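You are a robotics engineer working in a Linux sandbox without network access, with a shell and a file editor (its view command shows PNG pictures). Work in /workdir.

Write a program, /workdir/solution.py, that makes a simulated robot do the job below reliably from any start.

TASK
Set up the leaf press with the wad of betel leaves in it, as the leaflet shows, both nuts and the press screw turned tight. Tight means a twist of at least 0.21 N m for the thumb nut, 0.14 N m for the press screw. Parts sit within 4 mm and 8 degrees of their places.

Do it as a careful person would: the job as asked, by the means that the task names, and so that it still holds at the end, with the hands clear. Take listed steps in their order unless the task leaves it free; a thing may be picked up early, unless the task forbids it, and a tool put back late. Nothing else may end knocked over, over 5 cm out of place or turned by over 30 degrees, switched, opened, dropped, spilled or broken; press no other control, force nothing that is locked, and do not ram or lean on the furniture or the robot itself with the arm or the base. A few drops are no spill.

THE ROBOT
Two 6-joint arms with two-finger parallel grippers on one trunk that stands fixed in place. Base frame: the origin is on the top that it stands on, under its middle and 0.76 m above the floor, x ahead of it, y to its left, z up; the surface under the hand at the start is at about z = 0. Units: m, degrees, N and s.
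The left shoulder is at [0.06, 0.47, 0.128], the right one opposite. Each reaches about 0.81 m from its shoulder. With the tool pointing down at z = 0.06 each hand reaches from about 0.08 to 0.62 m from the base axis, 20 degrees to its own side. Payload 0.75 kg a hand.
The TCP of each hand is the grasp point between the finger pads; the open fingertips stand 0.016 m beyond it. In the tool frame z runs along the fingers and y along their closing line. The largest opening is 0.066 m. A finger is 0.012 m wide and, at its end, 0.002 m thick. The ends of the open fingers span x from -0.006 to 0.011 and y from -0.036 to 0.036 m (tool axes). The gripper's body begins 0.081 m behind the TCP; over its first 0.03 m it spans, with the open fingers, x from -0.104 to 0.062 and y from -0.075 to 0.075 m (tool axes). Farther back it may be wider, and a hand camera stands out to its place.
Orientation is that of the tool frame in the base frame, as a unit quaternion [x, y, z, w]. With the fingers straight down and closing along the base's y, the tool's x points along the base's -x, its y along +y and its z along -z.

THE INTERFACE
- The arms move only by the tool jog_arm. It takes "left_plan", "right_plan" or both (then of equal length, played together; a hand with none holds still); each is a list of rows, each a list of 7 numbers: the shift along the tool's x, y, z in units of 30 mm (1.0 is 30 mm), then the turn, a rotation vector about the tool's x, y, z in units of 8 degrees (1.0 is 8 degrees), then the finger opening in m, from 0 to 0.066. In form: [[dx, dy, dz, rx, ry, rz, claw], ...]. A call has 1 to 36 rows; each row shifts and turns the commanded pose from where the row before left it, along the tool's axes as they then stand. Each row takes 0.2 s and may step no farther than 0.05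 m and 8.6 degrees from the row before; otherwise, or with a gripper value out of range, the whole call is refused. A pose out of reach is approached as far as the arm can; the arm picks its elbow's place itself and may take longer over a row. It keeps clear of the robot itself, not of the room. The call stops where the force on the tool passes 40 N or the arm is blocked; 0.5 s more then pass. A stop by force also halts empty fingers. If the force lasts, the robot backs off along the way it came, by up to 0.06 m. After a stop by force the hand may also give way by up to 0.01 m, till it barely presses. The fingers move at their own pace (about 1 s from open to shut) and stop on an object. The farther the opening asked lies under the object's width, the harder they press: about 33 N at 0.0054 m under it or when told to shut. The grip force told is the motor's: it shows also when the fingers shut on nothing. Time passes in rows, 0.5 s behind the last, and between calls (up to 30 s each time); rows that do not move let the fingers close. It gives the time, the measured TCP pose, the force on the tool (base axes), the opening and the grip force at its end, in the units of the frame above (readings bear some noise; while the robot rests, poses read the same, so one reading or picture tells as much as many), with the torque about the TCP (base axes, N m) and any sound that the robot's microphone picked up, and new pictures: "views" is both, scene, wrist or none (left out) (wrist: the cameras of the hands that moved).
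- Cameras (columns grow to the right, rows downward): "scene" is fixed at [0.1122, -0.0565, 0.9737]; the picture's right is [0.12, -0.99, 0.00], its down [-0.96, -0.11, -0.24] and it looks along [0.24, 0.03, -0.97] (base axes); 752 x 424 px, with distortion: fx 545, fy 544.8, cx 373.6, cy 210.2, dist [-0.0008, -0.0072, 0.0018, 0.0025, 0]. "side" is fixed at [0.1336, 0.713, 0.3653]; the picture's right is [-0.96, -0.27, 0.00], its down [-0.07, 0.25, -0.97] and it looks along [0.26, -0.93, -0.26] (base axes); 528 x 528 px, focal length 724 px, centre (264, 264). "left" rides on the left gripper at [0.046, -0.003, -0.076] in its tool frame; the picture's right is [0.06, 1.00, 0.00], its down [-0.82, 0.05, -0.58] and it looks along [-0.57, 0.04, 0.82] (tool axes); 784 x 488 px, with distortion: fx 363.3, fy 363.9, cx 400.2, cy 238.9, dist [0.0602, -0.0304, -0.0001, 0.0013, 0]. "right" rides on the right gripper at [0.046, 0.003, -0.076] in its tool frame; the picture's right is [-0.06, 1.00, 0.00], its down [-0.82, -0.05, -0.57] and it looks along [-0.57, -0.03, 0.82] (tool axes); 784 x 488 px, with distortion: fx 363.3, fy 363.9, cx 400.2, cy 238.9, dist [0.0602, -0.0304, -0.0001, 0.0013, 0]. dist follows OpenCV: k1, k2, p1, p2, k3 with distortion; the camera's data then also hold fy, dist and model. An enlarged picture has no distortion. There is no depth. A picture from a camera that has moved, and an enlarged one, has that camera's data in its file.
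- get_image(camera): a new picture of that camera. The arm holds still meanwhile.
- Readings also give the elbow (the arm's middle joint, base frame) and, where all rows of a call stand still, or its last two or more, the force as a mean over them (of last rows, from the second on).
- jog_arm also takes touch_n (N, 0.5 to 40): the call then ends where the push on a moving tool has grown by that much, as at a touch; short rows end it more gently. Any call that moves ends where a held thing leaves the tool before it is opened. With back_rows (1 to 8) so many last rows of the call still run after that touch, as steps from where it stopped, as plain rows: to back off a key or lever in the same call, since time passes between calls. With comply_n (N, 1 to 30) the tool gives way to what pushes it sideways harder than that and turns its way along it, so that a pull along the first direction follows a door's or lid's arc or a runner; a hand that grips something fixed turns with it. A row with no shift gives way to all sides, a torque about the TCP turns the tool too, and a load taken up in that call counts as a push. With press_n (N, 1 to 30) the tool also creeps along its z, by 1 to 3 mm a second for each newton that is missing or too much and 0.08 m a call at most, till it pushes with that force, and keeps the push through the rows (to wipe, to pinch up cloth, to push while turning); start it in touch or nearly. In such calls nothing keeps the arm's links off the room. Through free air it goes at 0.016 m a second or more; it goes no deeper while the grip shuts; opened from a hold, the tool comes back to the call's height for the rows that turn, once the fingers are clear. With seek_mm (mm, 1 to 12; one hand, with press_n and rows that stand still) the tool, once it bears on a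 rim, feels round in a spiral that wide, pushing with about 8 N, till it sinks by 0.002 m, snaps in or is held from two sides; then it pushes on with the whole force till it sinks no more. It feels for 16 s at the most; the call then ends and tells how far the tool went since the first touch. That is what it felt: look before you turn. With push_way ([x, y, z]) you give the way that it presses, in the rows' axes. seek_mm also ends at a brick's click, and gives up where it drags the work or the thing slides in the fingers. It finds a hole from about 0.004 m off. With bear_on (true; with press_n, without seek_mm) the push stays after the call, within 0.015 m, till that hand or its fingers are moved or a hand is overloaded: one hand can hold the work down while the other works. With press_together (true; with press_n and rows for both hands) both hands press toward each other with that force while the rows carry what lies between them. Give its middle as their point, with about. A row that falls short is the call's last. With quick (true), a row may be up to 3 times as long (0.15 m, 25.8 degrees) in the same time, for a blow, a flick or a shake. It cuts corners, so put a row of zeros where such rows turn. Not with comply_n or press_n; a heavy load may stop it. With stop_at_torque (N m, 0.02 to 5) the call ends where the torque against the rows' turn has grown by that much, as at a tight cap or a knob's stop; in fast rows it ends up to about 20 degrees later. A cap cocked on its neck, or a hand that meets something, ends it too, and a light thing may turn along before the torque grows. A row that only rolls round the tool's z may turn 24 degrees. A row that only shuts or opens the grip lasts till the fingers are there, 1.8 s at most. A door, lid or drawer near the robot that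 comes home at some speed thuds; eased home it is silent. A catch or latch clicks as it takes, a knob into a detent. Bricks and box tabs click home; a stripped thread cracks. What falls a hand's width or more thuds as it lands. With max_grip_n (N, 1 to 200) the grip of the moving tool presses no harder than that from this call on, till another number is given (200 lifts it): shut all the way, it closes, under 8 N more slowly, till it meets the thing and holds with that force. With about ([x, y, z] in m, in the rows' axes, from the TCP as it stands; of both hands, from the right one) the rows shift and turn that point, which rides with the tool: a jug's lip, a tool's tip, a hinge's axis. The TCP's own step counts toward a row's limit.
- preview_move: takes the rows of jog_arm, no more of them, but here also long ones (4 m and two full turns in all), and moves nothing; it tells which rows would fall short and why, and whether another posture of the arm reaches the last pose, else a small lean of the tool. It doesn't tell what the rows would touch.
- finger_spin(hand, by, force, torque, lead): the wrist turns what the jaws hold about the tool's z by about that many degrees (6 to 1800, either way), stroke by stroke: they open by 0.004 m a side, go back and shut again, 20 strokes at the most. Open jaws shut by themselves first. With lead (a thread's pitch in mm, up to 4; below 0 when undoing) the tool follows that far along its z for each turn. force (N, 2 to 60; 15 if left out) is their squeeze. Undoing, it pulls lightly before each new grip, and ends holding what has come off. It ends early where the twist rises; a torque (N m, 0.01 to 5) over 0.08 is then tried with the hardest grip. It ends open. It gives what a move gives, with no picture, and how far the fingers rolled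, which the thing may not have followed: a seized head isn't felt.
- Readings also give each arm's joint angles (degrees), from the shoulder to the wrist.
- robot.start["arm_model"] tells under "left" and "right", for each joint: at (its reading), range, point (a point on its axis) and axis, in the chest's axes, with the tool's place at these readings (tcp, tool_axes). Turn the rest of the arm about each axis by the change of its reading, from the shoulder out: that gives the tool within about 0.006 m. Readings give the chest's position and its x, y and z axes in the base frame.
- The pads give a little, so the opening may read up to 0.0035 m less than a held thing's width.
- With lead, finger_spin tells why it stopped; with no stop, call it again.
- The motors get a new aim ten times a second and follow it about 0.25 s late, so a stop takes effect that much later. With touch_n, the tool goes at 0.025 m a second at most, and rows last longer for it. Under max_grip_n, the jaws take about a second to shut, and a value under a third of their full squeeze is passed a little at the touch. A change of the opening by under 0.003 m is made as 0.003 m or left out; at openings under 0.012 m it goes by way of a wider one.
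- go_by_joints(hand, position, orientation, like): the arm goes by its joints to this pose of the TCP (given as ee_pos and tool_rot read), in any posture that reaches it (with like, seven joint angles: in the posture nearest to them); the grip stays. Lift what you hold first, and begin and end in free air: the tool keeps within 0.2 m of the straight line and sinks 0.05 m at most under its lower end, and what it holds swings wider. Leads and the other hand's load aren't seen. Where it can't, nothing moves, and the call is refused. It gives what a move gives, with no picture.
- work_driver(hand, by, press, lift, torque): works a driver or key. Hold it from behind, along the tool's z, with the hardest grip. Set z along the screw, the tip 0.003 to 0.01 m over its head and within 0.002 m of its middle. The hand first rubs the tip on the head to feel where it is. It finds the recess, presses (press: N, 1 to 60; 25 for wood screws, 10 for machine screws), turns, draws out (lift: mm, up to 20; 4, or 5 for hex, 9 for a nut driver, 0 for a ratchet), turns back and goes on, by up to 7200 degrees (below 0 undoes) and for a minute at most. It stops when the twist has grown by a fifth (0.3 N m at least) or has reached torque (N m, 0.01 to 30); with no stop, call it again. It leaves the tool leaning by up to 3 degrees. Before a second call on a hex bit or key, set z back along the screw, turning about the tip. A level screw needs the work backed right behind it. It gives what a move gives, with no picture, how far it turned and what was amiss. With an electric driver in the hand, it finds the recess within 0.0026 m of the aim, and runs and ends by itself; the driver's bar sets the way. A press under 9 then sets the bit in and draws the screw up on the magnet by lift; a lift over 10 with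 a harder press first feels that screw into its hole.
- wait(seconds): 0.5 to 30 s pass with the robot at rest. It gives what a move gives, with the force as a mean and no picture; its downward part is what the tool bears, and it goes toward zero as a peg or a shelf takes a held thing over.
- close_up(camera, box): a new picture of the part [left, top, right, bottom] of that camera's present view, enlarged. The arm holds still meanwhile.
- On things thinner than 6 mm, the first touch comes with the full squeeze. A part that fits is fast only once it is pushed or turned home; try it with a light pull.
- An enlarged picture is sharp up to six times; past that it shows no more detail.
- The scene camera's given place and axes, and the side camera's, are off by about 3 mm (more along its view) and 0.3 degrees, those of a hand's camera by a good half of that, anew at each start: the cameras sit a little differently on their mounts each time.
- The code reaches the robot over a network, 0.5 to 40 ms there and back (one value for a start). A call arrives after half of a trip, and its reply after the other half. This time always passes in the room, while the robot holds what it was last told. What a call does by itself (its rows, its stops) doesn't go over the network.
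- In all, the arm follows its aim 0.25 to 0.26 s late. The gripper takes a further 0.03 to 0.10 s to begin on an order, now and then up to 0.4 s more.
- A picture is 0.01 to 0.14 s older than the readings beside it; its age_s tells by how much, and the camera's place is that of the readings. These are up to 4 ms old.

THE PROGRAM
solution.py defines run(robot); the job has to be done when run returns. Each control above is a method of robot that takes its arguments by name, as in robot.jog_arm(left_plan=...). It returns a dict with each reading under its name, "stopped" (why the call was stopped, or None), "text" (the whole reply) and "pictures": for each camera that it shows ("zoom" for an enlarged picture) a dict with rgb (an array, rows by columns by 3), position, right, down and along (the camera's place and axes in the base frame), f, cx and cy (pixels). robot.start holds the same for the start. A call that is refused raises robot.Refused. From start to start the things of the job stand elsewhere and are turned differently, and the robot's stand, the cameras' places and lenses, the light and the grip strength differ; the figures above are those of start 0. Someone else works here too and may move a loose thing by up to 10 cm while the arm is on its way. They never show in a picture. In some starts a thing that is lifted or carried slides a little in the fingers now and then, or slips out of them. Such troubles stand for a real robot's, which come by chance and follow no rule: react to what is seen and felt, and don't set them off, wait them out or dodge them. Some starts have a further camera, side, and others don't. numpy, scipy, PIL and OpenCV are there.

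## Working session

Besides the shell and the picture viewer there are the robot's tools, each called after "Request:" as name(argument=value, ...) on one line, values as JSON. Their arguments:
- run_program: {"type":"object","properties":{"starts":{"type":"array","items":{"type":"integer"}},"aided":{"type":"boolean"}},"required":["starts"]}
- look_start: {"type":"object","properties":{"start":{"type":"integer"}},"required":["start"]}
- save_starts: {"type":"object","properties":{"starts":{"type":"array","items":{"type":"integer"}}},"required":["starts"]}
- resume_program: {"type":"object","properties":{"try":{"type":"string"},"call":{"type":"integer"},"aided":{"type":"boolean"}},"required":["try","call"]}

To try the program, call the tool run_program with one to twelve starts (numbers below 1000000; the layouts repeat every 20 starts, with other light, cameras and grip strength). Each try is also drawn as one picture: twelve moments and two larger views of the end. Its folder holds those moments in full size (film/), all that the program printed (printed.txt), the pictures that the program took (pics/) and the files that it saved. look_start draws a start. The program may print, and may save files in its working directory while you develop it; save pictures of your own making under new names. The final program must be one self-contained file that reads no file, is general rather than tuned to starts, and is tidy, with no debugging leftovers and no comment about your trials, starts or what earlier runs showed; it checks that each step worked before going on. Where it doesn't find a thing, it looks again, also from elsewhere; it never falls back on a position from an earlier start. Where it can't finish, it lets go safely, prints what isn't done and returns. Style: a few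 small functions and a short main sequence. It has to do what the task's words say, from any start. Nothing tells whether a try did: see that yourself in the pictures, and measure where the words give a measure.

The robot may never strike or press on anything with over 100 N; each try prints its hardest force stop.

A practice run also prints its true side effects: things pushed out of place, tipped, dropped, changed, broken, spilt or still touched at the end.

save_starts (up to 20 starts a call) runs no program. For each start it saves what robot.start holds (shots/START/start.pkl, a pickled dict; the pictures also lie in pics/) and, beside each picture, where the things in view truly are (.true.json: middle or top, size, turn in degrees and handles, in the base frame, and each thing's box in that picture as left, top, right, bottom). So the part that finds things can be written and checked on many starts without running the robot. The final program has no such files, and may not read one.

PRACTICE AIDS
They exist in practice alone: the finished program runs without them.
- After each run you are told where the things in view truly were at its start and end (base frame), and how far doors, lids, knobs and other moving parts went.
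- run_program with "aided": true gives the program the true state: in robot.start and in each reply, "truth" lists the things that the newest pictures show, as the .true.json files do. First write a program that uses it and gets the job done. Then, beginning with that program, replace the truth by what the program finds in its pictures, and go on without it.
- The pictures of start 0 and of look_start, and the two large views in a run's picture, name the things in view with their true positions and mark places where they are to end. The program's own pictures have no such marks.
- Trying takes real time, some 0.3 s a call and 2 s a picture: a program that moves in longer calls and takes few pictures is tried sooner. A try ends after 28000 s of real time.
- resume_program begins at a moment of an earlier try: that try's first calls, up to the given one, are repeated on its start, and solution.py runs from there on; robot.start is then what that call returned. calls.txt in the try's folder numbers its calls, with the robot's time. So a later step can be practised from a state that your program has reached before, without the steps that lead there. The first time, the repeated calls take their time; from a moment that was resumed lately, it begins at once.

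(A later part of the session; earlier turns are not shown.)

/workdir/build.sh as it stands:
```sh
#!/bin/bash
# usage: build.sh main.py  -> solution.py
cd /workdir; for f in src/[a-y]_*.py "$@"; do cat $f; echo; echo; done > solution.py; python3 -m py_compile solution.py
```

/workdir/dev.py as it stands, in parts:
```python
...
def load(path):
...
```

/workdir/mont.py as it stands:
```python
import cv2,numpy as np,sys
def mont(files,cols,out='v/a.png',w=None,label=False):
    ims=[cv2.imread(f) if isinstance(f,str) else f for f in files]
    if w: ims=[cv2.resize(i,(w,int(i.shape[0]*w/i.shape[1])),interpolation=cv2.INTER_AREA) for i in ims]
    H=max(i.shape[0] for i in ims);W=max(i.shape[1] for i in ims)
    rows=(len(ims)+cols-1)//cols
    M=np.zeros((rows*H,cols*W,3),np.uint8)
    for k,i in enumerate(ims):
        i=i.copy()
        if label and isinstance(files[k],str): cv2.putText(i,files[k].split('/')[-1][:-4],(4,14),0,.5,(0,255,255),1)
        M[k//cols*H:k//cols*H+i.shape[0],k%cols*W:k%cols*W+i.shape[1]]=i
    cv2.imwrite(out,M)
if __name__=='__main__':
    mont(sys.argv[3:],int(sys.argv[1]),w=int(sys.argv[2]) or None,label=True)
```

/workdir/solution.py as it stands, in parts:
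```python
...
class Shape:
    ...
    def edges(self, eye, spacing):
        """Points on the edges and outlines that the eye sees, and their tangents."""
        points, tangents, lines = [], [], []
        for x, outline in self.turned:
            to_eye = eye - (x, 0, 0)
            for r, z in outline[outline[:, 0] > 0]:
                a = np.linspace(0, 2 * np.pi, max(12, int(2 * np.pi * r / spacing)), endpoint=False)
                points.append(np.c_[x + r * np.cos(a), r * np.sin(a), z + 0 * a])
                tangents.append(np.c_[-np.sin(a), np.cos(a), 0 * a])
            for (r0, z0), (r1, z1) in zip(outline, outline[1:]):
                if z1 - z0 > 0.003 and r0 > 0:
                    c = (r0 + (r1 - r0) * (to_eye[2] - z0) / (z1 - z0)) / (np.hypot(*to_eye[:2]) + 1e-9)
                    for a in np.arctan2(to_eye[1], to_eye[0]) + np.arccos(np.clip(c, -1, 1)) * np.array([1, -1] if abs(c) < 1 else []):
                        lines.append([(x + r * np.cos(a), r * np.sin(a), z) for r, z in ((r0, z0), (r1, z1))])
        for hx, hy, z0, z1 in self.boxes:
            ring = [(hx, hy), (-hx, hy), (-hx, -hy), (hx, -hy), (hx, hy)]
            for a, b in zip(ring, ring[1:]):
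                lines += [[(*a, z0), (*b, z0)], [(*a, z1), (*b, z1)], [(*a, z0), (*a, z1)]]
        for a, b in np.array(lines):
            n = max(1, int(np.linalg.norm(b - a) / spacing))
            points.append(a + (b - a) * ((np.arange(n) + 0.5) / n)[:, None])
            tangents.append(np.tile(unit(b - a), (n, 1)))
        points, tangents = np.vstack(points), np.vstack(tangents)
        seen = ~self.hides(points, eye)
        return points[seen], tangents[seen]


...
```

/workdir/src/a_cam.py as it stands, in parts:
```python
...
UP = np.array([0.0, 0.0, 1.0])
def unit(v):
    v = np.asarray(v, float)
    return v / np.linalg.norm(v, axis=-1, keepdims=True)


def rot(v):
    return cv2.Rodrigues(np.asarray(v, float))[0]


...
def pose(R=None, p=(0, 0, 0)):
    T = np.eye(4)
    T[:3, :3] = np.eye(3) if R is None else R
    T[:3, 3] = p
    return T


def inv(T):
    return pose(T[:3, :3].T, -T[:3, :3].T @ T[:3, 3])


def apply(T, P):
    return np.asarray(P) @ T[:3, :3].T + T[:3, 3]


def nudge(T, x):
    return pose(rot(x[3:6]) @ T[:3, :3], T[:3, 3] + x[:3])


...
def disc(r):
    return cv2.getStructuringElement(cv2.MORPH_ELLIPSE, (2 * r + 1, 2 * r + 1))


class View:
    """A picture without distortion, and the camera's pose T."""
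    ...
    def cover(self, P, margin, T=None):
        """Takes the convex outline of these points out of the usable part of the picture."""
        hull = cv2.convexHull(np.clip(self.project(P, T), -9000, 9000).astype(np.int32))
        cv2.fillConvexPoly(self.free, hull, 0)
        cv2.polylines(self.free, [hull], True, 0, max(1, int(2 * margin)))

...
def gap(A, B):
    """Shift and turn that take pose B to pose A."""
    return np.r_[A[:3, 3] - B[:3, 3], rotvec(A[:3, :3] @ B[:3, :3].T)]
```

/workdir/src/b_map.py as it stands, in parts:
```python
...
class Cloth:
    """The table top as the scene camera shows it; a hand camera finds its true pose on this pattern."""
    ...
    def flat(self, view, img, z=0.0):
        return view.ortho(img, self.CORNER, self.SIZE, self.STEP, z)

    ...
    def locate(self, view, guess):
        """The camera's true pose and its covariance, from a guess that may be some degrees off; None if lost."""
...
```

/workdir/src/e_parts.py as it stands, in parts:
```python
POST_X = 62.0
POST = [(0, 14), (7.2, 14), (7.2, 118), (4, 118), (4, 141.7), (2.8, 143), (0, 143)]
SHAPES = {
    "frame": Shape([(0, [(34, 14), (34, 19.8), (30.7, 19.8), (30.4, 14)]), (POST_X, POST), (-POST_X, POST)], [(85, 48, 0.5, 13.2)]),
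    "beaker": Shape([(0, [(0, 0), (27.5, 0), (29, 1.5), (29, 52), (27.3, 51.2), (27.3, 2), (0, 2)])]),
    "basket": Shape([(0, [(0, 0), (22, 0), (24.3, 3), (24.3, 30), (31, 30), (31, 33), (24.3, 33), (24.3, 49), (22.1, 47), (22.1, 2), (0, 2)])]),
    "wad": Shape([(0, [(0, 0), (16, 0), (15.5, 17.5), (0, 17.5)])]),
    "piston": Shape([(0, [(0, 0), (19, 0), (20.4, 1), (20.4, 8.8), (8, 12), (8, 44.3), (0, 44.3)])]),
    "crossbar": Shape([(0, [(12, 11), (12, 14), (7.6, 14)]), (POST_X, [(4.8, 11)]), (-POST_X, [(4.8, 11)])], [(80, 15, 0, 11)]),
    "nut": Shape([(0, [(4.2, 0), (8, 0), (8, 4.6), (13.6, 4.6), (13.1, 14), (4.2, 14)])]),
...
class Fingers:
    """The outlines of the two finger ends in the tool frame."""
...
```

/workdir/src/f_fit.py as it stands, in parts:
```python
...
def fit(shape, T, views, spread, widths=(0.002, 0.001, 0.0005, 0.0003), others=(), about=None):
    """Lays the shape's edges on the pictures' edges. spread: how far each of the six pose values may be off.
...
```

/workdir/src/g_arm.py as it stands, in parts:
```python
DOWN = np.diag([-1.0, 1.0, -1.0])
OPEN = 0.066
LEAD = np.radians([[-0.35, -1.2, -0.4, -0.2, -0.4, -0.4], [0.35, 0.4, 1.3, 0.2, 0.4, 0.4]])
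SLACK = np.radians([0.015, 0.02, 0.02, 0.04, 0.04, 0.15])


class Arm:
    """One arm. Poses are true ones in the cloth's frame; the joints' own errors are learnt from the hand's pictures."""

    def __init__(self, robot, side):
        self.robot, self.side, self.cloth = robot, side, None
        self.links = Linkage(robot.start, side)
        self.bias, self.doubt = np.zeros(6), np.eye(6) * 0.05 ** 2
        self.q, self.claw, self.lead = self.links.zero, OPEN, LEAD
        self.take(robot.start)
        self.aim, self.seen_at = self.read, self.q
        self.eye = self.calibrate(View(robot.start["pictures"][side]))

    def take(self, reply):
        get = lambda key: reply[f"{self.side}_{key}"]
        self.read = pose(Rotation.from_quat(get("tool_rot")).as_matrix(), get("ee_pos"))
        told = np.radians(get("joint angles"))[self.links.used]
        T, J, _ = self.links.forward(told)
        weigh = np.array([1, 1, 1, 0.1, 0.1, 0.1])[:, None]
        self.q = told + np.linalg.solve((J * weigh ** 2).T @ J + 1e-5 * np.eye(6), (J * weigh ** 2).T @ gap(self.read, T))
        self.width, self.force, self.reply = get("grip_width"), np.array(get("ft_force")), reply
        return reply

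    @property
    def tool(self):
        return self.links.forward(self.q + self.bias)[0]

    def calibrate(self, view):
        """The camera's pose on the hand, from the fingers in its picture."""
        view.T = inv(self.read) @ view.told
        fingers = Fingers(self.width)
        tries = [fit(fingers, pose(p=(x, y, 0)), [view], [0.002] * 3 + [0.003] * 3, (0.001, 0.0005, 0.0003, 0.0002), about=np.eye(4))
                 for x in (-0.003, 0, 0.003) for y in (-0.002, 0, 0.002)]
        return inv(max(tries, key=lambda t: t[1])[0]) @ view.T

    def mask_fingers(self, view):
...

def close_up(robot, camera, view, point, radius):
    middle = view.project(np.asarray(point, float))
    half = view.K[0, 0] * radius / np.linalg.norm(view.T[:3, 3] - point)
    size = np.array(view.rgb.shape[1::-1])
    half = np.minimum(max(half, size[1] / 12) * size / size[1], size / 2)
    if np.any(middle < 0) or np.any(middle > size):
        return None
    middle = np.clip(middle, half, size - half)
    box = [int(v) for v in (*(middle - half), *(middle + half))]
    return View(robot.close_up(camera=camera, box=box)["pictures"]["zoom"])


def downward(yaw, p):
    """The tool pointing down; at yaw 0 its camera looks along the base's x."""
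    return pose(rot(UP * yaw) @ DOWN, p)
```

View /workdir/v/a.png

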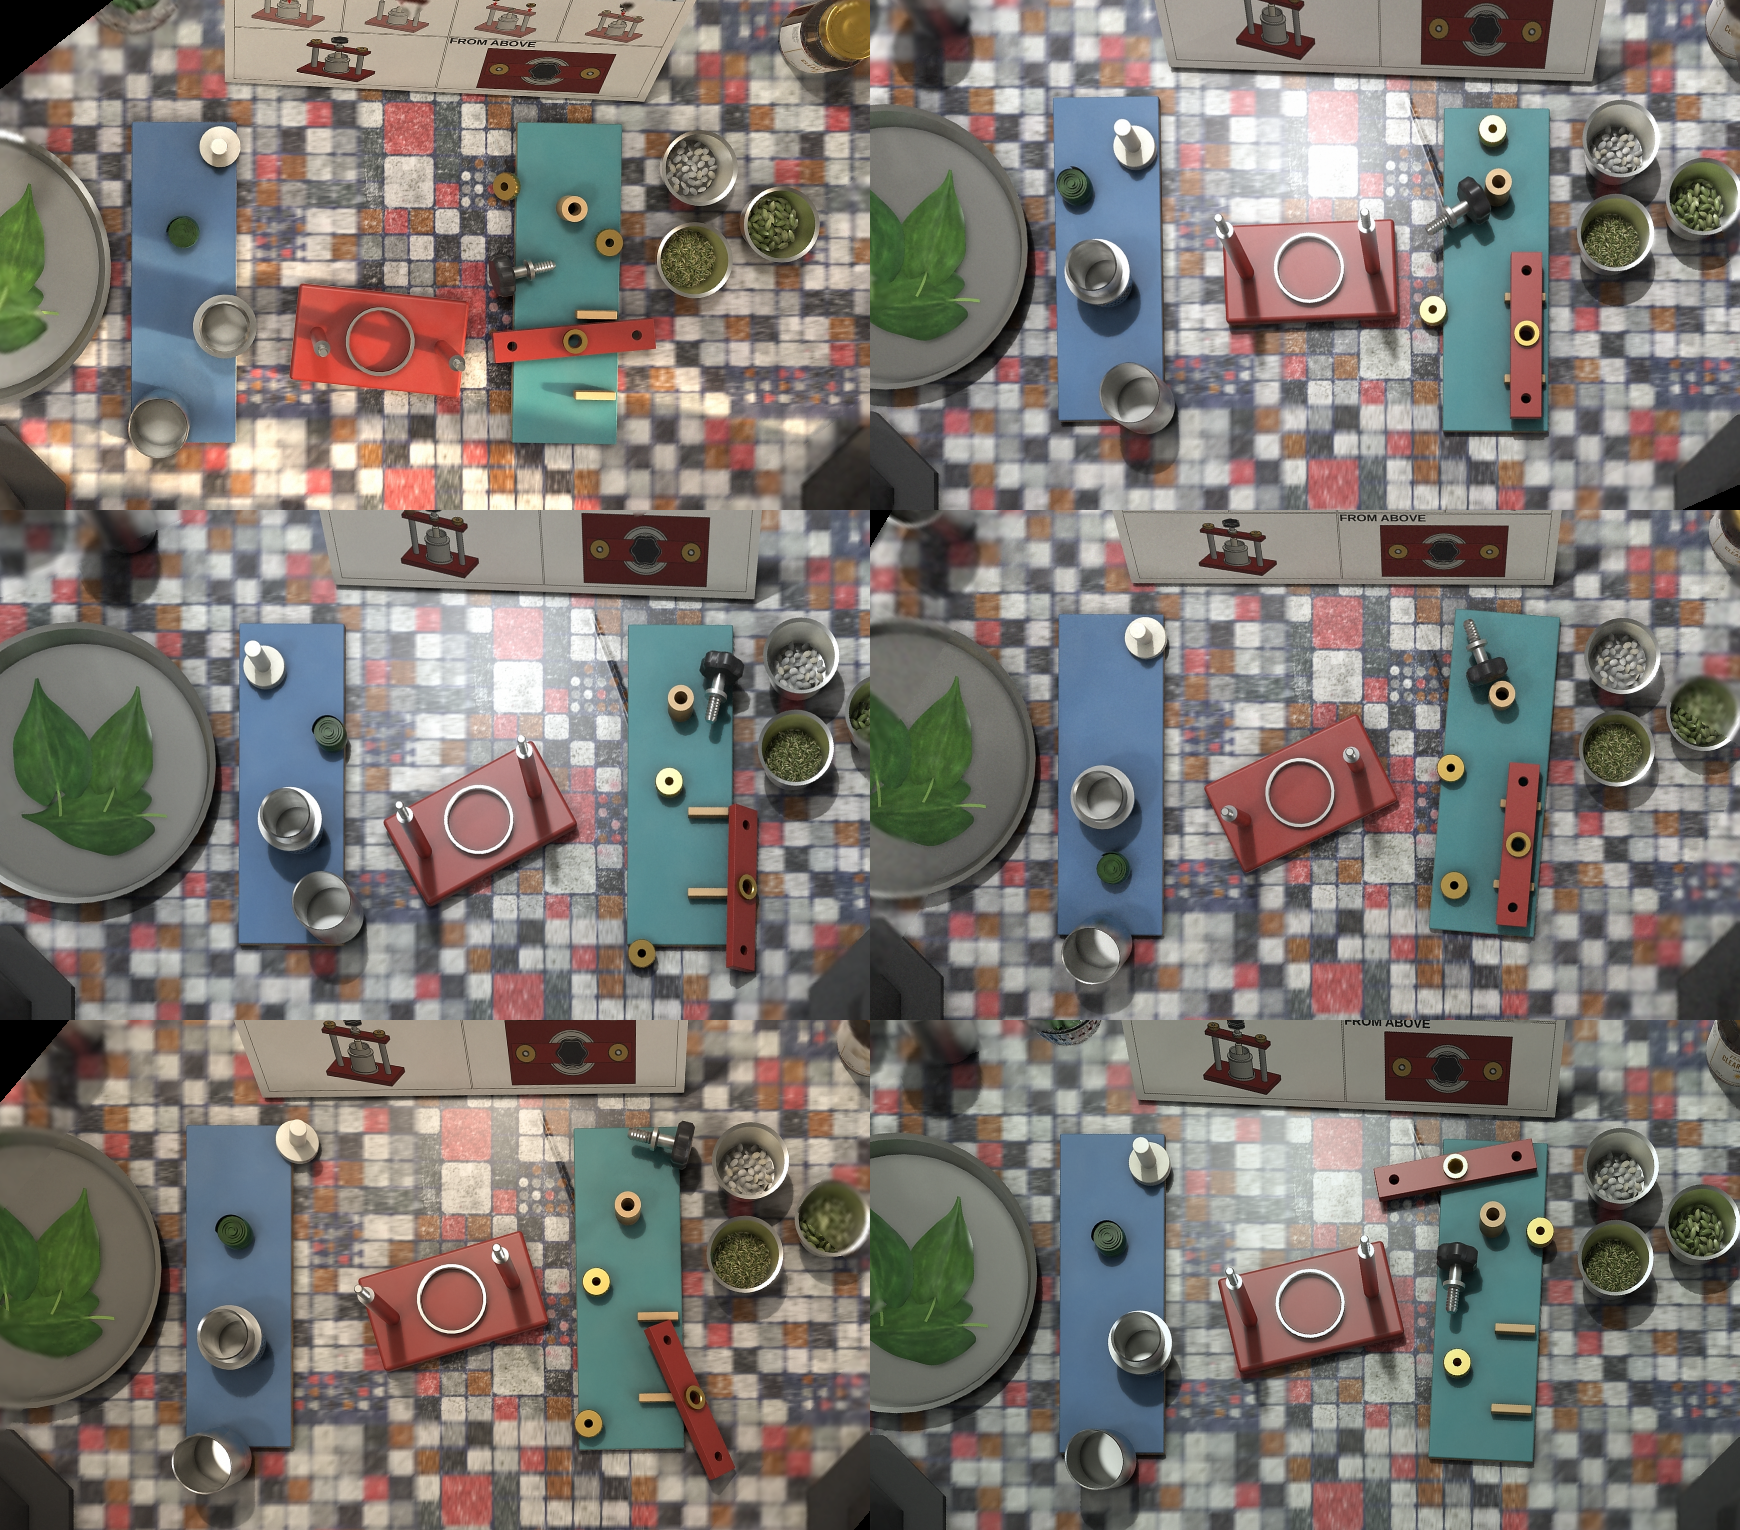

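```bash
cd /workdir && cp -r src /tmp/src_old && cat > src/c_kin.py <<'E'
def turn_z(a):
    return np.array([[np.cos(a), -np.sin(a), 0], [np.sin(a), np.cos(a), 0], [0, 0, 1]])


def turn_y(a):
    return np.array([[np.cos(a), 0, np.sin(a)], [0, 1, 0], [-np.sin(a), 0, np.cos(a)]])


class Linkage:
    """The arm's kinematics in radians and the base frame, with the elbow up and the wrist bent one way."""
    UPPER, FORE, HAND = np.array([0.0595, 0, 0.3]), 0.3, 0.1997
    KINK = np.arctan2(UPPER[0], UPPER[2])
    LIMITS = np.radians([[-170, -100, 14, -165, 12, -168], [170, 68, 170, 165, 123, 168]])

    def __init__(self, start, side):
        chest = pose(np.array(start["chest axes"], float).T, start["chest position"])
        self.shoulder = apply(chest, start["arm_model"][side]["point"][1])

    def forward(self, q, jacobian=False):
        waist = turn_z(q[0])
        elbow = self.shoulder + waist @ turn_y(q[1]) @ self.UPPER
        fore = waist @ turn_y(q[1] + q[2]) @ turn_z(q[3])
        wrist = elbow + fore[:, 2] * self.FORE
        R = fore @ turn_y(q[4]) @ turn_z(q[5])
        T = pose(R, wrist + R[:, 2] * self.HAND)
        if not jacobian:
            return T
        axes = np.array([UP, waist[:, 1], waist[:, 1], fore[:, 2], fore[:, 1], R[:, 2]])
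        return np.c_[np.cross(axes, T[:3, 3] - [self.shoulder, self.shoulder, elbow, wrist, wrist, wrist]), axes].T

    def solve(self, T):
        """Joint angles for this pose; where it is too far, those of the stretched arm."""
        w, upper = T[:3, 3] - T[:3, 2] * self.HAND - self.shoulder, np.linalg.norm(self.UPPER)
        bend = np.arccos(np.clip((w @ w - upper ** 2 - self.FORE ** 2) / (2 * upper * self.FORE), -1, 1))
        lean = np.arctan2(np.hypot(*w[:2]), w[2]) - np.arctan2(self.FORE * np.sin(bend), upper + self.FORE * np.cos(bend))
        q = [np.arctan2(w[1], w[0]), lean - self.KINK, bend + self.KINK]
        M = (turn_z(q[0]) @ turn_y(q[1] + q[2])).T @ T[:3, :3]
        return np.array(q + [np.arctan2(M[1, 2], M[0, 2]), np.arccos(np.clip(M[2, 2], -1, 1)), np.arctan2(M[2, 1], -M[2, 0])])

    def spare(self, q):
        """How far each joint is from its nearer limit."""
        return np.minimum(q - self.LIMITS[0], self.LIMITS[1] - q)
E
cat > src/d_shape.py <<'E'
class Shape:
    """Turned pieces (x of the axis, outline of (radius, z) points) and boxes (lowest corner, highest corner), in mm."""

    def __init__(self, turned, boxes=()):
        self.turned = [(x / 1000, np.array(outline, float) / 1000) for x, outline in turned]
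        self.boxes = np.array(boxes, float).reshape(-1, 2, 3) / 1000
        self.tables = []
        for _, outline in self.turned:
            table = np.zeros((1200, 200), np.uint8)
            cv2.fillPoly(table, [np.round((outline + (0, 0.1)) * 4000).astype(np.int32)], 1)
            self.tables.append(cv2.erode(table, disc(1)) > 0)
        self.skin, self.pieces = np.vstack(self.surfaces(0.001)), self.surfaces(0.006)
        self.points = np.vstack(self.pieces)

    def surfaces(self, spacing):
        """Points all over each piece."""
        pieces = []
        for x, outline in self.turned:
            a = np.linspace(0, 2 * np.pi, 8 + int(2 * np.pi * outline[:, 0].max() / spacing))
            r, z = np.vstack([outline[:1]] + [between(p, q, spacing) for p, q in zip(outline, outline[1:])]).T
            pieces.append(np.c_[x + np.outer(r, np.cos(a)).ravel(), np.outer(r, np.sin(a)).ravel(), np.repeat(z, len(a))])
        return pieces + [frustum((*lo[:2], *hi[:2], lo[2]), (*lo[:2], *hi[:2], hi[2]), spacing) for lo, hi in self.boxes]

    def inside(self, P):
        row = np.clip((P[..., 2] + 0.1) * 4000 + 0.5, 0, 1199).astype(int)
        hit = np.zeros(P.shape[:-1], bool)
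        for (x, _), table in zip(self.turned, self.tables):
            hit |= table[row, np.minimum(np.hypot(P[..., 0] - x, P[..., 1]) * 4000 + 0.5, 199).astype(int)]
        for lo, hi in self.boxes:
            hit |= ((P > lo + 3e-4) & (P < hi - 3e-4)).all(axis=-1)
        return hit

    def hides(self, P, eye, reach=0.09):
        steps = 0.0008 + reach * np.linspace(0, 1, 48) ** 1.6
        return self.inside(P[:, None] + unit(eye - P)[:, None] * steps[:, None]).any(axis=1)

    def edges(self, eye, spacing):
        """Points on the edges and outlines that the eye sees, and their tangents."""
        points, tangents, lines = [], [], []
        for x, outline in self.turned:
            to_eye = eye - (x, 0, 0)
            for r, z in outline[outline[:, 0] > 0]:
                a = np.linspace(0, 2 * np.pi, max(12, int(2 * np.pi * r / spacing)), endpoint=False)
                points.append(np.c_[x + r * np.cos(a), r * np.sin(a), z + 0 * a])
                tangents.append(np.c_[-np.sin(a), np.cos(a), 0 * a])
            for (r0, z0), (r1, z1) in zip(outline, outline[1:]):
                if z1 - z0 > 0.003 and r0 > 0:
                    c = (r0 + (r1 - r0) * (to_eye[2] - z0) / (z1 - z0)) / (np.hypot(*to_eye[:2]) + 1e-9)
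                    for a in np.arctan2(to_eye[1], to_eye[0]) + np.arccos(np.clip(c, -1, 1)) * np.array([1, -1] if abs(c) < 1 else []):
                        lines.append([(x + r * np.cos(a), r * np.sin(a), z) for r, z in ((r0, z0), (r1, z1))])
        for (x0, y0, z0), (x1, y1, z1) in self.boxes:
            ring = [(x1, y1), (x0, y1), (x0, y0), (x1, y0), (x1, y1)]
            for a, b in zip(ring, ring[1:]):
                lines += [[(*a, z0), (*b, z0)], [(*a, z1), (*b, z1)], [(*a, z0), (*a, z1)]]
        for a, b in np.array(lines):
            n = max(1, int(np.linalg.norm(b - a) / spacing))
            points.append(a + (b - a) * ((np.arange(n) + 0.5) / n)[:, None])
            tangents.append(np.tile(unit(b - a), (n, 1)))
        points, tangents = np.vstack(points), np.vstack(tangents)
        seen = ~self.hides(points, eye)
        return points[seen], tangents[seen]


def between(a, b, spacing):
    a, b = np.asarray(a, float), np.asarray(b, float)
    return np.linspace(a, b, 2 + int(np.abs(b - a).max() / spacing))


def frustum(first, last, spacing):
    """Points on the body between two level rectangles, each given as (x0, y0, x1, y1, z)."""
    points, layers = [], between(first, last, spacing)
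    for i, (x0, y0, x1, y1, z) in enumerate(layers):
        grid = np.stack(np.meshgrid(between(x0, x1, spacing), between(y0, y1, spacing), z), axis=-1)[:, :, 0]
        points += [grid.reshape(-1, 3)] if i in (0, len(layers) - 1) else [grid[0], grid[-1], grid[:, 0], grid[:, -1]]
    return np.vstack(points)
E
python3 - <<'E'
s=open('/workdir/src/e_parts.py').read()
s=s.replace('[(85, 48, 0.5, 13.2)]','[((-85, -48, 0.5), (85, 48, 13.2))]').replace('[(80, 15, 0, 11)]','[((-80, -15, 0), (80, 15, 11))]')
s=s.replace('POST = [','BOARD = ((-160, -52.5, 0), (160, 52.5, 8))\nPOST = [')
s=s.replace('''SHAPES = {
''','''SHAPES = {
    "blue board": Shape([], [BOARD]),
    "teal board": Shape([(75, [(13, 8), (13, 34), (6.5, 34)])], [BOARD] + [((x - 4, -48, 8), (x + 4, -8, 18)) for x in (-30, -110)]),
''')
s+='''

FINGER = np.vstack([frustum((-3, 0, 9.5, 3, 17), (-21, 5, 19, 24, -36), 4), frustum((-21, 5, 19, 24, -36), (-22, 5, 30, 26, -75), 8)]) / 1000
BODY = np.vstack([frustum((x0, -y, x1, y, z0), (x0, -y, x1, y, z1), 9) for x0, x1, y, z0, z1 in
                  ((-25, 25, 75, -75, -112), (25, 64, 14, -74, -102), (-106, -25, 35, -105, -145), (-38, 38, 42, -112, -240))]) / 1000


def hand_points(opening):
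    finger = FINGER + (0, opening / 2, 0)
    return np.vstack([finger, finger * (1, -1, 1), BODY])
'''
open('/workdir/src/e_parts.py','w').write(s)
E
cat > src/f_room.py <<'E'
class Room:
    """How high things stand over each spot of the table, to keep the hand clear of them."""
    CORNER, SIZE, STEP = np.array([-0.2, -0.78]), (640, 1040), 0.0015
    MARGINS = (1, 2, 4, 8)

    def __init__(self, things, without=None):
        x, y = self.CORNER[:, None, None] + np.mgrid[:self.SIZE[0], :self.SIZE[1]] * self.STEP
        self.height = np.where((np.hypot(x, y) < 0.05) | ((x < 0) & (abs(y) < 0.05)), 1, 0).astype(np.float32)
        boards = np.vstack([thing.points for name, thing in things.items() if "board" in name])
        self.height = np.maximum(self.height, np.clip((x - boards[:, 0].max() - 0.015) * 1.5, 0, 0.28)).astype(np.float32)
        self.sides = boards[:, 1].min() - 0.015, boards[:, 1].max() + 0.015
        for thing in things.values():
            if thing is not without and thing.T is not None:
                P = apply(thing.T, thing.shape.skin)
                np.maximum.at(self.height, self.cells(P), P[:, 2].astype(np.float32))
        self.wider = np.stack([cv2.dilate(self.height, disc(r)) for r in self.MARGINS], axis=-1)

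    def cells(self, P):
        return tuple(np.clip(((P[:, :2] - self.CORNER) / self.STEP + 0.5).astype(int), 0, np.array(self.SIZE) - 1).T)

    def clearance(self, P, above=0.001):
        """How many of the sideways margins these points keep."""
        return int((self.wider[self.cells(P)] + above < P[:, 2:]).all(axis=0).sum())

    def trespass(self, P):
        """How far the points reach, low down, past the boards' outer edges, where the other dishes stand."""
        y = P[P[:, 2] < 0.055, 1]
        return max(0, self.sides[0] - y.min(), y.max() - self.sides[1]) if len(y) else 0

    def in_sight(self, eye, point):
        P = between(point + unit(eye - point) * 0.012, eye, 0.003)
        return self.clearance(P) > 1
E
python3 - <<'E'
s=open('/workdir/src/g_arm.py').read()
head=s[:s.index('class Arm')]
new='''DOWN = np.diag([-1.0, 1.0, -1.0])
OPEN = 0.066
SAG = np.radians([0, -0.3, 0.1, 0, 0, 0])
FRICTION = np.radians([0.22, 0.6, 0.55, 0.15, 0.25, 0.25])
SLACK = np.radians([0.035, 0.08, 0.1, 0.08, 0.1, 0.2])


class Trouble(Exception):
    pass


class Arm:
    """One arm. Poses are true ones in the cloth's frame; the joints' own errors are learnt from the hand's pictures."""

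    def __init__(self, robot, side):
        self.robot, self.side = robot, side
        self.links = Linkage(robot.start, side)
        self.bias, self.doubt = np.zeros(6), np.eye(6) * 0.05 ** 2
        self.claw, self.lead, self.held = OPEN, SAG, None
        self.take(robot.start)
        self.aim, self.seen_at = self.read, self.q
        self.lens = View(robot.start["pictures"][side])
        self.eye = self.calibrate(self.lens)

    def take(self, reply):
        get = lambda key: reply[f"{self.side}_{key}"]
        self.read = pose(Rotation.from_quat(get("tool_rot")).as_matrix(), get("ee_pos"))
        self.q, self.width, self.reply = self.links.solve(self.read), get("grip_width"), reply
        self.force = np.array(get("ft_force"))
        return reply

    @property
    def tool(self):
        return self.links.forward(self.q + self.bias)

    def calibrate(self, view):
        """The camera's pose on the hand, from the fingers in its picture."""
        view.T = inv(self.read) @ view.told
        fingers = Fingers(self.width)
        tries = [fit(fingers, pose(p=(x, y, 0)), [view], [0.002] * 3 + [0.003] * 3, (0.001, 0.0005, 0.0003, 0.0002), about=np.eye(4))
                 for x in (-0.003, 0, 0.003) for y in (-0.002, 0, 0.002)]
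        return inv(max(tries, key=lambda t: t[1])[0]) @ view.T

    def look(self, cloth):
        """A picture of the hand's camera, placed by the cloth in it; the arm learns where it truly is."""
        view = View(self.robot.get_image(camera=self.side)["pictures"][self.side])
        fingers = Fingers(self.width)
        for piece in fingers.both(Fingers.WEDGE) + fingers.both(Fingers.ROOT):
            view.cover(piece, 3, self.eye)
        self.doubt += np.eye(6) * (0.0005 + 0.012 * np.abs(self.q - self.seen_at).max()) ** 2
        self.seen_at, clear = self.q, view.free.copy()
        if self.held:
            for piece in self.held.shape.pieces:
                view.cover(apply(self.held.in_hand, piece), 8, self.eye)
        found = cloth.locate(view, self.tool @ self.eye)
        view.free, view.placed = clear, found is not None
        if found:
            J, start = self.links.forward(self.q + self.bias, True), self.bias
            J[:3] += np.cross(J[3:].T, self.tool[:3, :3] @ self.eye[:3, 3]).T
            gain = self.doubt @ J.T @ np.linalg.inv(J @ self.doubt @ J.T + found[1])
            for _ in range(3):
                self.bias = start + gain @ (gap(found[0], self.tool @ self.eye) + J @ (self.bias - start))
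            self.doubt -= gain @ J @ self.doubt
        view.T = self.tool @ self.eye
        return view

    def rows_to(self, aim):
        move = gap(aim, self.aim)
        n = 1 + int(max(np.linalg.norm(move[:3]) / 0.048, np.degrees(np.linalg.norm(move[3:])) / 8.4))
        rows = []
        for i in range(n):
            R = rot(move[3:] * i / n) @ self.aim[:3, :3]
            rows.append([*(R.T @ move[:3] / n / 0.03), *(np.degrees(R.T @ move[3:]) / n / 8), self.claw])
        self.aim = aim
        return rows

    def still(self, n):
        return [[0] * 6 + [self.claw]] * n

    def play(self, rows, **options):
        """Runs the rows; False where the robot stopped them."""
        for i in range(0, len(rows), 36):
            plan = [[float(v) for v in row] for row in rows[i:i + 36]]
            if self.take(self.robot.jog_arm(**{self.side + "_plan": plan}, **options))["stopped"]:
                self.aim, self.lead = self.read, np.zeros(6)
                return False
        return True

    def follow(self, path, rest=1, free=True):
        """Goes through these true joint angles, each joint's aim leading it by what its friction holds back.
        In free air, what is still missing at the end is put down to the aim, so that the next move makes it up."""
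        at, rows = self.q, []
        for q in np.asarray(path) - self.bias:
            moves = abs(q - at) > SLACK
            self.lead = np.where(moves, SAG + FRICTION * np.sign(q - at), self.lead)
            at = np.where(moves, q, at)
            rows += self.rows_to(self.links.forward(at + self.lead))
        done = self.play(rows + self.still(rest))
        if done and free:
            self.aim = self.links.forward(self.q + self.lead)
        return done

    def line(self, goal, step=0.012):
        """Joint angles along the straight way to goal."""
        start = self.tool
        move = gap(goal, start)
        n = 1 + int(max(np.linalg.norm(move[:3]) / step, np.linalg.norm(move[3:]) / (8 * step)))
        path = np.array([self.links.solve(nudge(start, move * i / n)) for i in range(1, n + 1)])
        path[:, 2] = np.maximum(path[:, 2], self.links.LIMITS[0, 2] + self.bias[2])
        return path

    def go(self, goal, within=0.002, tries=3, step=0.012):
        """Goes straight to goal, and corrects till the finger ends are that near to it sideways."""
        for _ in range(tries):
            if not self.follow(self.line(goal, step)):
                raise Trouble(f"the {self.side} arm was stopped")
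            miss = gap(goal @ pose(p=(0, 0, 0.02)), self.tool @ pose(p=(0, 0, 0.02)))
            if np.linalg.norm(miss * (1, 1, 0.4, 0.03, 0.03, 0.03)) < within:
                break

    def relax(self):
        """Takes the push off whatever the hand touches."""
        self.lead = SAG
        self.play(self.rows_to(self.links.forward(self.q + self.lead)))

    def fingers(self, opening, force=None):
        self.claw = float(np.clip(opening, 0, OPEN))
        self.play(self.still(4), **({"max_grip_n": force} if force else {}))

    def cloud(self):
        hand = hand_points(max(self.claw, self.width))
        return np.vstack([hand, apply(self.held.in_hand, self.held.shape.points)]) if self.held else hand

    def strain(self, T):
        """How awkward a pose is for the arm; infinite out of reach."""
        spare = np.degrees(self.links.spare(self.links.solve(T) - self.bias))
        if (spare < (2, 1, 9, 3, 1, 3)).any():
            return np.inf
        return (np.clip(1 - spare / (20, 10, 35, 20, 12, 25), 0, 1) ** 2).sum() * 2 + 1 + T[2, 2]

    def travel(self, goal, room):
        """Goes to goal by the shortest of some ways that keeps well clear of everything."""
        cloud, start, end = self.cloud(), self.q + self.bias, self.links.solve(goal)
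        raised = lambda q, a: np.clip(q + np.radians(a) * np.array([0, -1, 0.3, 0, 0.7 * np.cos(q[3]), 0]), *self.links.LIMITS)
        rng = np.random.default_rng(0)
        ways = [[start, raised(start, a), raised(end, b), end] for a in (0, 5, 10, 18, 28) for b in (0, 5, 10, 18, 28)]
        ways += [[start, raised(start, a), raised((start + end) / 2 + rng.normal(0, 0.3, 6), 20), raised(end, a), end] for a in (0, 5, 12) * 20]
        ways.sort(key=lambda way: np.linalg.norm(np.diff(way, axis=0)[:, :3], axis=1).sum())
        for margin, above in ((4, 0.02), (3, 0.008), (2, 0.002), (1, -0.002)):
            for way in ways:
                path = np.vstack([between(a * PACE, b * PACE, 1)[1:] / PACE for a, b in zip(way, way[1:]) if (a != b).any()] + [end])
                fine = np.vstack([np.linspace(a, b, 4)[1:] for a, b in zip([start, *path], path)])
                clouds = (apply(self.links.forward(q), cloud) for q in fine)
                if all(room.clearance(P, above) >= margin and (margin < 4 or room.trespass(P) == 0) for P in clouds):
                    if not self.follow(path, 2):
                        raise Trouble(f"the {self.side} arm was stopped")
                    return
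        raise Trouble(f"the {self.side} arm finds no clear way")


PACE = 1 / np.radians([3.5, 3, 5, 7, 7, 8])


def close_up(robot, camera, view, point, radius):
'''
tail=s[s.index('def close_up(robot, camera, view, point, radius):\n')+len('def close_up(robot, camera, view, point, radius):\n'):]
open('/workdir/src/g_arm.py','w').write(new+tail)
E
python3 - <<'E'
import os; os.chdir('/workdir')
from dev import *
st=pickle.load(open('shots/0/start.pkl','rb'))
for side in ('left','right'):
    L=Linkage(st,side); T=pose(Rotation.from_quat(st[side+'_tool_rot']).as_matrix(),st[side+'_ee_pos']); q=L.solve(T); print(np.degrees(q), st[side+'_joint angles'], gap(L.forward(q),T))
print(len(FINGER),len(BODY),{k:(len(s.skin),len(s.points)) for k,s in SHAPES.items()})
E
```

```text
[-52.48  19.43  65.04  -0.07  96.75 -52.03] [52.5, 19.4, 0.0, 65.0, 0.1, 96.8, 52.1] [ 0.00  0.00 -0.00 -0.00 -0.00 -0.00]
[39.03  1.06 84.54 -0.03 95.46 38.80] [39.0, 1.1, 0.0, 84.5, 0.0, 95.6, 38.8] [ 0.00  0.00  0.00 -0.00  0.00 -0.00]
558 1744 {'blue board': (75772, 2238), 'teal board': (82617, 2588), 'frame': (60830, 2593), 'beaker': (31920, 1406), 'basket': (34946, 1680), 'wad': (5940, 312), 'piston': (12512, 725), 'crossbar': (15708, 588), 'nut': (3720, 286), 'screw': (17157, 924)}
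```

```bash
cd /workdir && cat > src/h_plan.py <<'E'
SPINS = np.radians(np.arange(0, 360, 15))
HALVES = (0, np.pi)
TIPS = 0.0169
# kind: height of the grip on the axis, finger ends past it, width, opening, squeeze, leans of the tool
GRIPS = {
    "beaker": (0.046, 0.008, 0.058, 0.066, 20, (0, 15, -15)),
    "basket": (0.043, 0.006, 0.0486, 0.060, 20, (0, 15, -15)),
    "wad": (0.014, 0.005, 0.033, 0.050, 4, (0, 15, -15)),
    "piston": (0.039, 0.007, 0.016, 0.032, 20, (0, 15, -15, 30, -30)),
    "crossbar": (0.0055, 0.0025, 0.030, 0.042, 30, (0, 15, -15, 25, -25)),
    "nut": (0.009, 0.005, 0.027, 0.039, 20, (0, 20, -20, 35, -35)),
    "screw": (0.054, 0.007, 0.042, 0.054, 30, (0, 45, -45, 60, -60, 75, -75, 90, -90, 120, -120, 135, -135)),
}


def spun(T, angle):
    return T @ pose(turn_z(angle))


def lifted(T, height):
    return pose(T[:3, :3], T[:3, 3] + UP * height)


def backed(T, distance):
    return T @ pose(p=(0, 0, -distance))


class Thing:
    def __init__(self, kind):
        self.kind, self.shape, self.T, self.in_hand = kind, SHAPES[kind], None, None
        self.spins = HALVES if self.shape.boxes.size else SPINS

    @property
    def points(self):
        return apply(self.T, self.shape.points)

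    @property
    def middle(self):
        return apply(self.T, UP * self.shape.points[:, 2].max() / 2)


class Grasp:
    """The tool's pose in a part's frame: it leans about its closing line and, on a bar that lies askew, rolls."""

    def __init__(self, kind, lean=0, roll=0):
        height, depth, self.width, self.opening, self.force, _ = GRIPS[kind]
        self.lean, self.roll = lean, roll
        ahead = 0.0005 if kind in ("nut", "screw") and not lean else 0.003
        R = rot([np.radians(roll), 0, 0]) @ turn_y(np.radians(lean)) @ DOWN
        self.T = pose(R, UP * height) @ pose(p=(-ahead, 0, (0.006 if roll else depth) - TIPS))
        self.hand = hand_points(self.opening)


def grasps(kind):
    rolls = (15, -15, 30, -30) if kind == "crossbar" else ()
    return [Grasp(kind, lean) for lean in GRIPS[kind][5]] + [Grasp(kind, 0, roll) for roll in rolls]


def effort(arm, room, hand, tool, lift):
    """How hard it is to work at this tool pose, and to leave it backward or upward; infinite where it can't be done."""
    cost = max(arm.strain(tool), arm.strain(lifted(tool, lift)))
    if cost == np.inf or arm.strain(backed(tool, 0.03)) == np.inf:
        return np.inf
    P = apply(tool, hand)
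    margin = min(room.clearance(P), room.clearance(P - 0.02 * tool[:3, 2]))
    return cost + (np.inf, 2.5, 0.8, 0.2, 0)[margin] + 25 * room.trespass(P)


def best_pose(arm, room, grasp, places, lift):
    """Of these poses of a part, the one that is easiest for the arm with this grasp, and its effort."""
    costs = [effort(arm, room, grasp.hand, place @ grasp.T, lift) + 0.05 * abs(arm.links.solve(place @ grasp.T) - arm.q).max() for place in places]
    return min(costs), places[int(np.argmin(costs))]


def viewpoint(arm, room, point, distance, unlike=()):
    """A clear tool pose from which the hand's camera sees the point, from another side than the views in unlike."""
    options, cloud = [], arm.cloud()
    for yaw in SPINS:
        for far, lean in ((1, 0), (1, -0.3), (1, 0.3), (1.3, 0), (1.3, 0.35), (1.7, 0), (1.7, 0.35)):
            R = turn_z(yaw) @ turn_y(-lean) @ DOWN
            way = R @ arm.eye[:3, 2]
            T = pose(R, point - way * distance * far - R @ arm.eye[:3, 3])
            same = max([way @ unit(point - view.T[:3, 3]) for view in unlike], default=0)
            cost = arm.strain(T) + 2 * far + 0.2 * abs(arm.links.solve(T) - arm.q).max() + 15 * max(0, same - 0.85)
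            options.append((cost, len(options), T))
    for cost, _, T in sorted(options):
        P = apply(T, cloud)
        if cost < np.inf and room.clearance(P, 0.025) == 4 and not room.trespass(P) and room.in_sight(apply(T, arm.eye[:3, 3]), point):
            return T
    return None
E
cat > exp/common.py <<'E'
import pickle,time
LOG=open('log.txt','w'); KEEP=[]
np.set_printoptions(suppress=True,precision=1,linewidth=200,floatmode='fixed',sign=' ')
def log(*a): print(*a,file=LOG,flush=True)
def fmt(T): return f"{T[:3,3]*1000} tilt {np.degrees(np.arccos(np.clip(T[2,2],-1,1))):.1f} yaw {np.degrees(np.arctan2(T[1,0],T[0,0])):.1f}"
def fg(d): return f"{d[:3]*1000}{np.degrees(d[3:])}"
def strip(o):
    if isinstance(o,View): return ('view',{k:v for k,v in o.__dict__.items() if k!='slopes'})
    if isinstance(o,(list,tuple)): return [strip(x) for x in o]
    if isinstance(o,dict): return {k:strip(v) for k,v in o.items()}
    return o
def keep(tag,**k): KEEP.append(strip(dict(tag=tag,**k)))
def save(): pickle.dump(KEEP,open('keep.pkl','wb'))
NAMES={'leaf press frame':'frame','juice beaker':'beaker','strainer basket':'basket','betel leaf wad':'wad','piston':'piston','crossbar':'crossbar','thumb nut':'nut','press screw':'screw','strainer board':'blue board','crossbar board':'teal board'}
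def truths(r): return '; '.join(f"{NAMES[t['name']]} {[round(v*1000) for v in t['centre']]} y{t['yaw']:.0f} t{t.get('tilt',0):.0f}" for t in r.get('truth',[]) if t['name'] in NAMES and 'board' not in t['name'])
E
cat > exp/phys.py <<'E'
FREE=[0.01]*3+[0.3]*3
FLAT=[0.01,0.01,1e-4,1e-4,1e-4,0.1]
def park(arm):
    return downward(0,[.25,arm.links.shoulder[1],.27])
class Job:
    def __init__(s,robot):
        s.robot=robot; s.arms=[Arm(robot,'left'),Arm(robot,'right')]
        for a in s.arms: a.follow(between(a.q*PACE,a.links.solve(park(a))*PACE,1)[1:]/PACE)
        r=robot.get_image(camera='scene'); sc=View(r['pictures']['scene'])
        zs=[z for z in (close_up(robot,'scene',sc,np.array([x,y,0]),.135) for x in (.2,.42) for y in (-.22,0,.22)) if z]
        keep('scene',views=[sc]+zs,truth=r['truth'])
        s.cloth=Cloth([sc]+zs); s.things={}
        for t in r['truth']:
            if t['name'] in NAMES:
                k=NAMES[t['name']]; th=Thing(k); yaw=np.radians(t['yaw'])
                if 'board' in k: yaw+=np.pi/2
                R=turn_z(yaw)
                if k=='screw': R=turn_z(yaw+np.pi/2)@turn_y(np.pi/2)
                h=th.shape.points[:,2].max()/2
                opts=[pose(R,np.array(t['centre'])-R[:,2]*h)]
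                if k=='screw': R=turn_z(np.pi)@R; opts.append(pose(R,np.array(t['centre'])-R[:,2]*h))
                res=max((fit(th.shape,T,zs,FLAT if k=='frame' or 'board' in k else [.01,.01,.002,.1,.1,.1],(.004,.002,.001,.0006)) for T in opts),key=lambda r:r[1])
                th.T=res[0]; s.things[k+('2' if k in s.things else '')]=th; log(k,fmt(th.T),round(res[1],2))
        hide=np.zeros(s.cloth.ok.shape,np.uint8)
        for th in s.things.values():
            for v in [sc]:
                m=View.__new__(View); m.__dict__.update(v.__dict__); m.free=np.full_like(v.free,255)
                for p in th.shape.pieces: m.cover(apply(th.T,p),2)
                hide|=(s.cloth.flat(m,m.free)<255)
        s.cloth.hide(hide>0); s.frame=s.things['frame']; s.busy=None
    def room(s,without=None): return Room(s.things,without)
    def use(s,arm):
        if s.busy not in (None,arm): s.busy.travel(park(s.busy),s.room())
        s.busy=arm
    def others(s,th): return [(o.shape,o.T) for o in s.things.values() if o is not th and o.T is not None and 'board' not in o.kind and np.linalg.norm(o.middle-th.middle)<.15]
    def look(s,arm,tag):
        b=arm.tool; v=arm.look(s.cloth); log('  look',tag,v.placed,fg(gap(arm.tool,b))); keep(tag,view=v,tool=arm.tool,things={k:t.T for k,t in s.things.items()},width=arm.width); return v
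    def inspect(s,arm,th,dist=.17,n=2):
        s.use(arm); views=[]; room=s.room()
        top=th.middle.copy(); top[2]=th.points[:,2].max() if th.kind!='frame' else .07
        for i in range(n):
            T=viewpoint(arm,room,top,dist,views)
            if T is None: continue
            arm.travel(T,room); views.append(s.look(arm,'inspect '+th.kind))
        th.T,f,sight=fit(th.shape,th.T,views,FLAT if th.kind=='frame' else FREE,(.003,.0015,.0008,.0004,.0003),s.others(th))
        log('inspect',th.kind,fmt(th.T),round(f,2),round(sight,2)); return views
    def pick(s,arm,th,grasp,T,views):
        room=s.room(th); th.T=T
        arm.claw=grasp.opening
        arm.travel(backed(T@grasp.T,.04),s.room())
        views=views+[s.look(arm,'pre '+th.kind)]
        th.T,f,sight=fit(th.shape,th.T,views,FREE,(.001,.0005,.0003),s.others(th)); log('pre',fmt(th.T),round(f,2))
        arm.go(backed(th.T@grasp.T,.018),.001); arm.go(th.T@grasp.T,.0012,step=.006)
        log('  at grasp',fg(gap(th.T@grasp.T,arm.tool)))
        at=arm.tool
        arm.fingers(0,grasp.force); log('  shut',arm.width,arm.reply[arm.side+'_finger_force'],fg(gap(arm.tool,at)))
        th.in_hand=inv(at)@th.T; arm.held=th; th.T=None
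        arm.go(lifted(arm.tool,.04),.01); log('  lifted',arm.width)
    def in_hand(s,arm,v):
        th=arm.held; T0=arm.tool@th.in_hand
        T,f,sight=fit(th.shape,T0,[v],[.002]*3+[.06]*3,(.0015,.0008,.0004,.0002))
        new=inv(arm.tool)@T; log('  in hand',fg(gap(new,th.in_hand)),round(f,2),round(sight,2)); th.in_hand=new
    def put(s,arm,goal,rim,grasp,release=True):
        th=arm.held
        def tool():
            T=goal.copy(); return T@inv(th.in_hand)
        arm.travel(lifted(tool(),rim+.015),s.room())
        for i in range(2):
            v=s.look(arm,'hover '+th.kind); s.in_hand(arm,v)
            T,f,sight=fit(s.frame.shape,s.frame.T,[v],FLAT,(.001,.0005,.0003),s.others(s.frame)+[(th.shape,arm.tool@th.in_hand)]); log('  frame here',fg(gap(T,s.frame.T)),round(f,2),round(sight,2))
            arm.go(lifted(tool(),rim+(.008 if i==0 else .004)),.0007,5,.005); log('  hover miss',fg(gap(lifted(tool(),rim+(.008 if i==0 else .004)),arm.tool)))
        seat=tool(); h=rim+.004
        while h>-.004:
            h-=.004 if h>rim-.008 else .01
            h=max(h,-.004)
            arm.follow(arm.line(lifted(seat,h),.004),0,free=False) if False else s.step(arm,seat,h)
            log('  sink',round(h*1000),fg(gap(arm.tool,seat)),arm.force)
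        s.look(arm,'seated '+th.kind)
        if release: s.release(arm,goal,grasp)
    def step(s,arm,seat,h):
        if not hasattr(s,'seat') or s.seat is not seat: s.seat=seat; s.lead=gap(arm.aim,arm.tool)[2]
        miss=gap(seat,arm.tool); now=gap(arm.aim,arm.tool)[2]
        dz=miss[2]+h+s.lead-now
        arm.play(arm.rows_to(nudge(arm.aim,np.array([*(miss[:2]*.6),dz,0,0,0]))))
    def release(s,arm,goal,grasp):
        th=arm.held
        arm.relax(); log('  relaxed',fg(gap(arm.tool@th.in_hand,goal)))
        arm.fingers(min(grasp.opening,grasp.width+.009)); arm.held=None; th.T=goal
        arm.go(backed(arm.tool,.03),.01)
        v=s.look(arm,'put '+th.kind)
        T,f,sight=fit(th.shape,goal,[v],[.003,.003,.005,.1,.1,.1],(.002,.001,.0005,.0003),s.others(th)); log('after',fg(gap(T,goal)),round(f,2),round(sight,2))
        log('TRUTH',truths(s.robot.get_image(camera=arm.side)))
    def plan(s,th,goal,rim,arms,leans=None):
        room=s.room(th); best=(np.inf,)
        for arm in arms:
            for g in grasps(th.kind):
                if g.roll or (leans is not None and g.lean not in leans): continue
                c2,G=best_pose(arm,room,g,[spun(goal,a) for a in th.spins],rim+.015)
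                if c2==np.inf: continue
                c1,T=best_pose(arm,room,g,[spun(th.T,a) for a in th.spins],.04)
                if c1+c2<best[0]: best=(c1+c2,arm,g,T,G)
        log('plan',th.kind,best[0],best[1].side,best[2].lean,fmt(best[3]),fmt(best[4])); return best[1:]
    def move(s,arm,name,goal,rim,leans=None,release=True):
        th=s.things[name]; views=s.inspect(arm,th)
        arm,g,T,G=s.plan(th,goal,rim,[arm],leans)
        s.pick(arm,th,g,T,views); s.put(arm,G,rim,g,release); return g,G
def run(robot):
    try:
        s=Job(robot); L,R=s.arms
        s.inspect(L,s.frame,.24)
        at=lambda z,x=0: s.frame.T@pose(p=(x,0,z))
        s.move(L,'beaker',at(.014),.006)
        s.move(L,'basket',at(.036),.030)
        s.move(L,'wad',at(.078),.007)
        s.things['wad'].T=at(.038)
        s.move(L,'piston',at(.056),.029)
        s.move(R,'crossbar',at(.118),.025)
        x=.062*np.sign(-s.frame.T[1,0])
        name=max(('nut','nut2'),key=lambda n:s.things[n].T[2,3])
        g,G=s.move(R,name,at(.141,x),.002,(0,),False)
        for i in range(4):
            r=R.take(robot.finger_spin(hand='right',by=1500,force=20,torque=.3,lead=1.5)); log(r['text'][:1200]); log('nut at',fg(gap(R.tool@s.things[name].in_hand,G)))
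            r=robot.get_image(camera='right'); log(truths(r))
    finally: save()
E
./build.sh exp/common.py exp/phys.py
```

```text
(no output)
```

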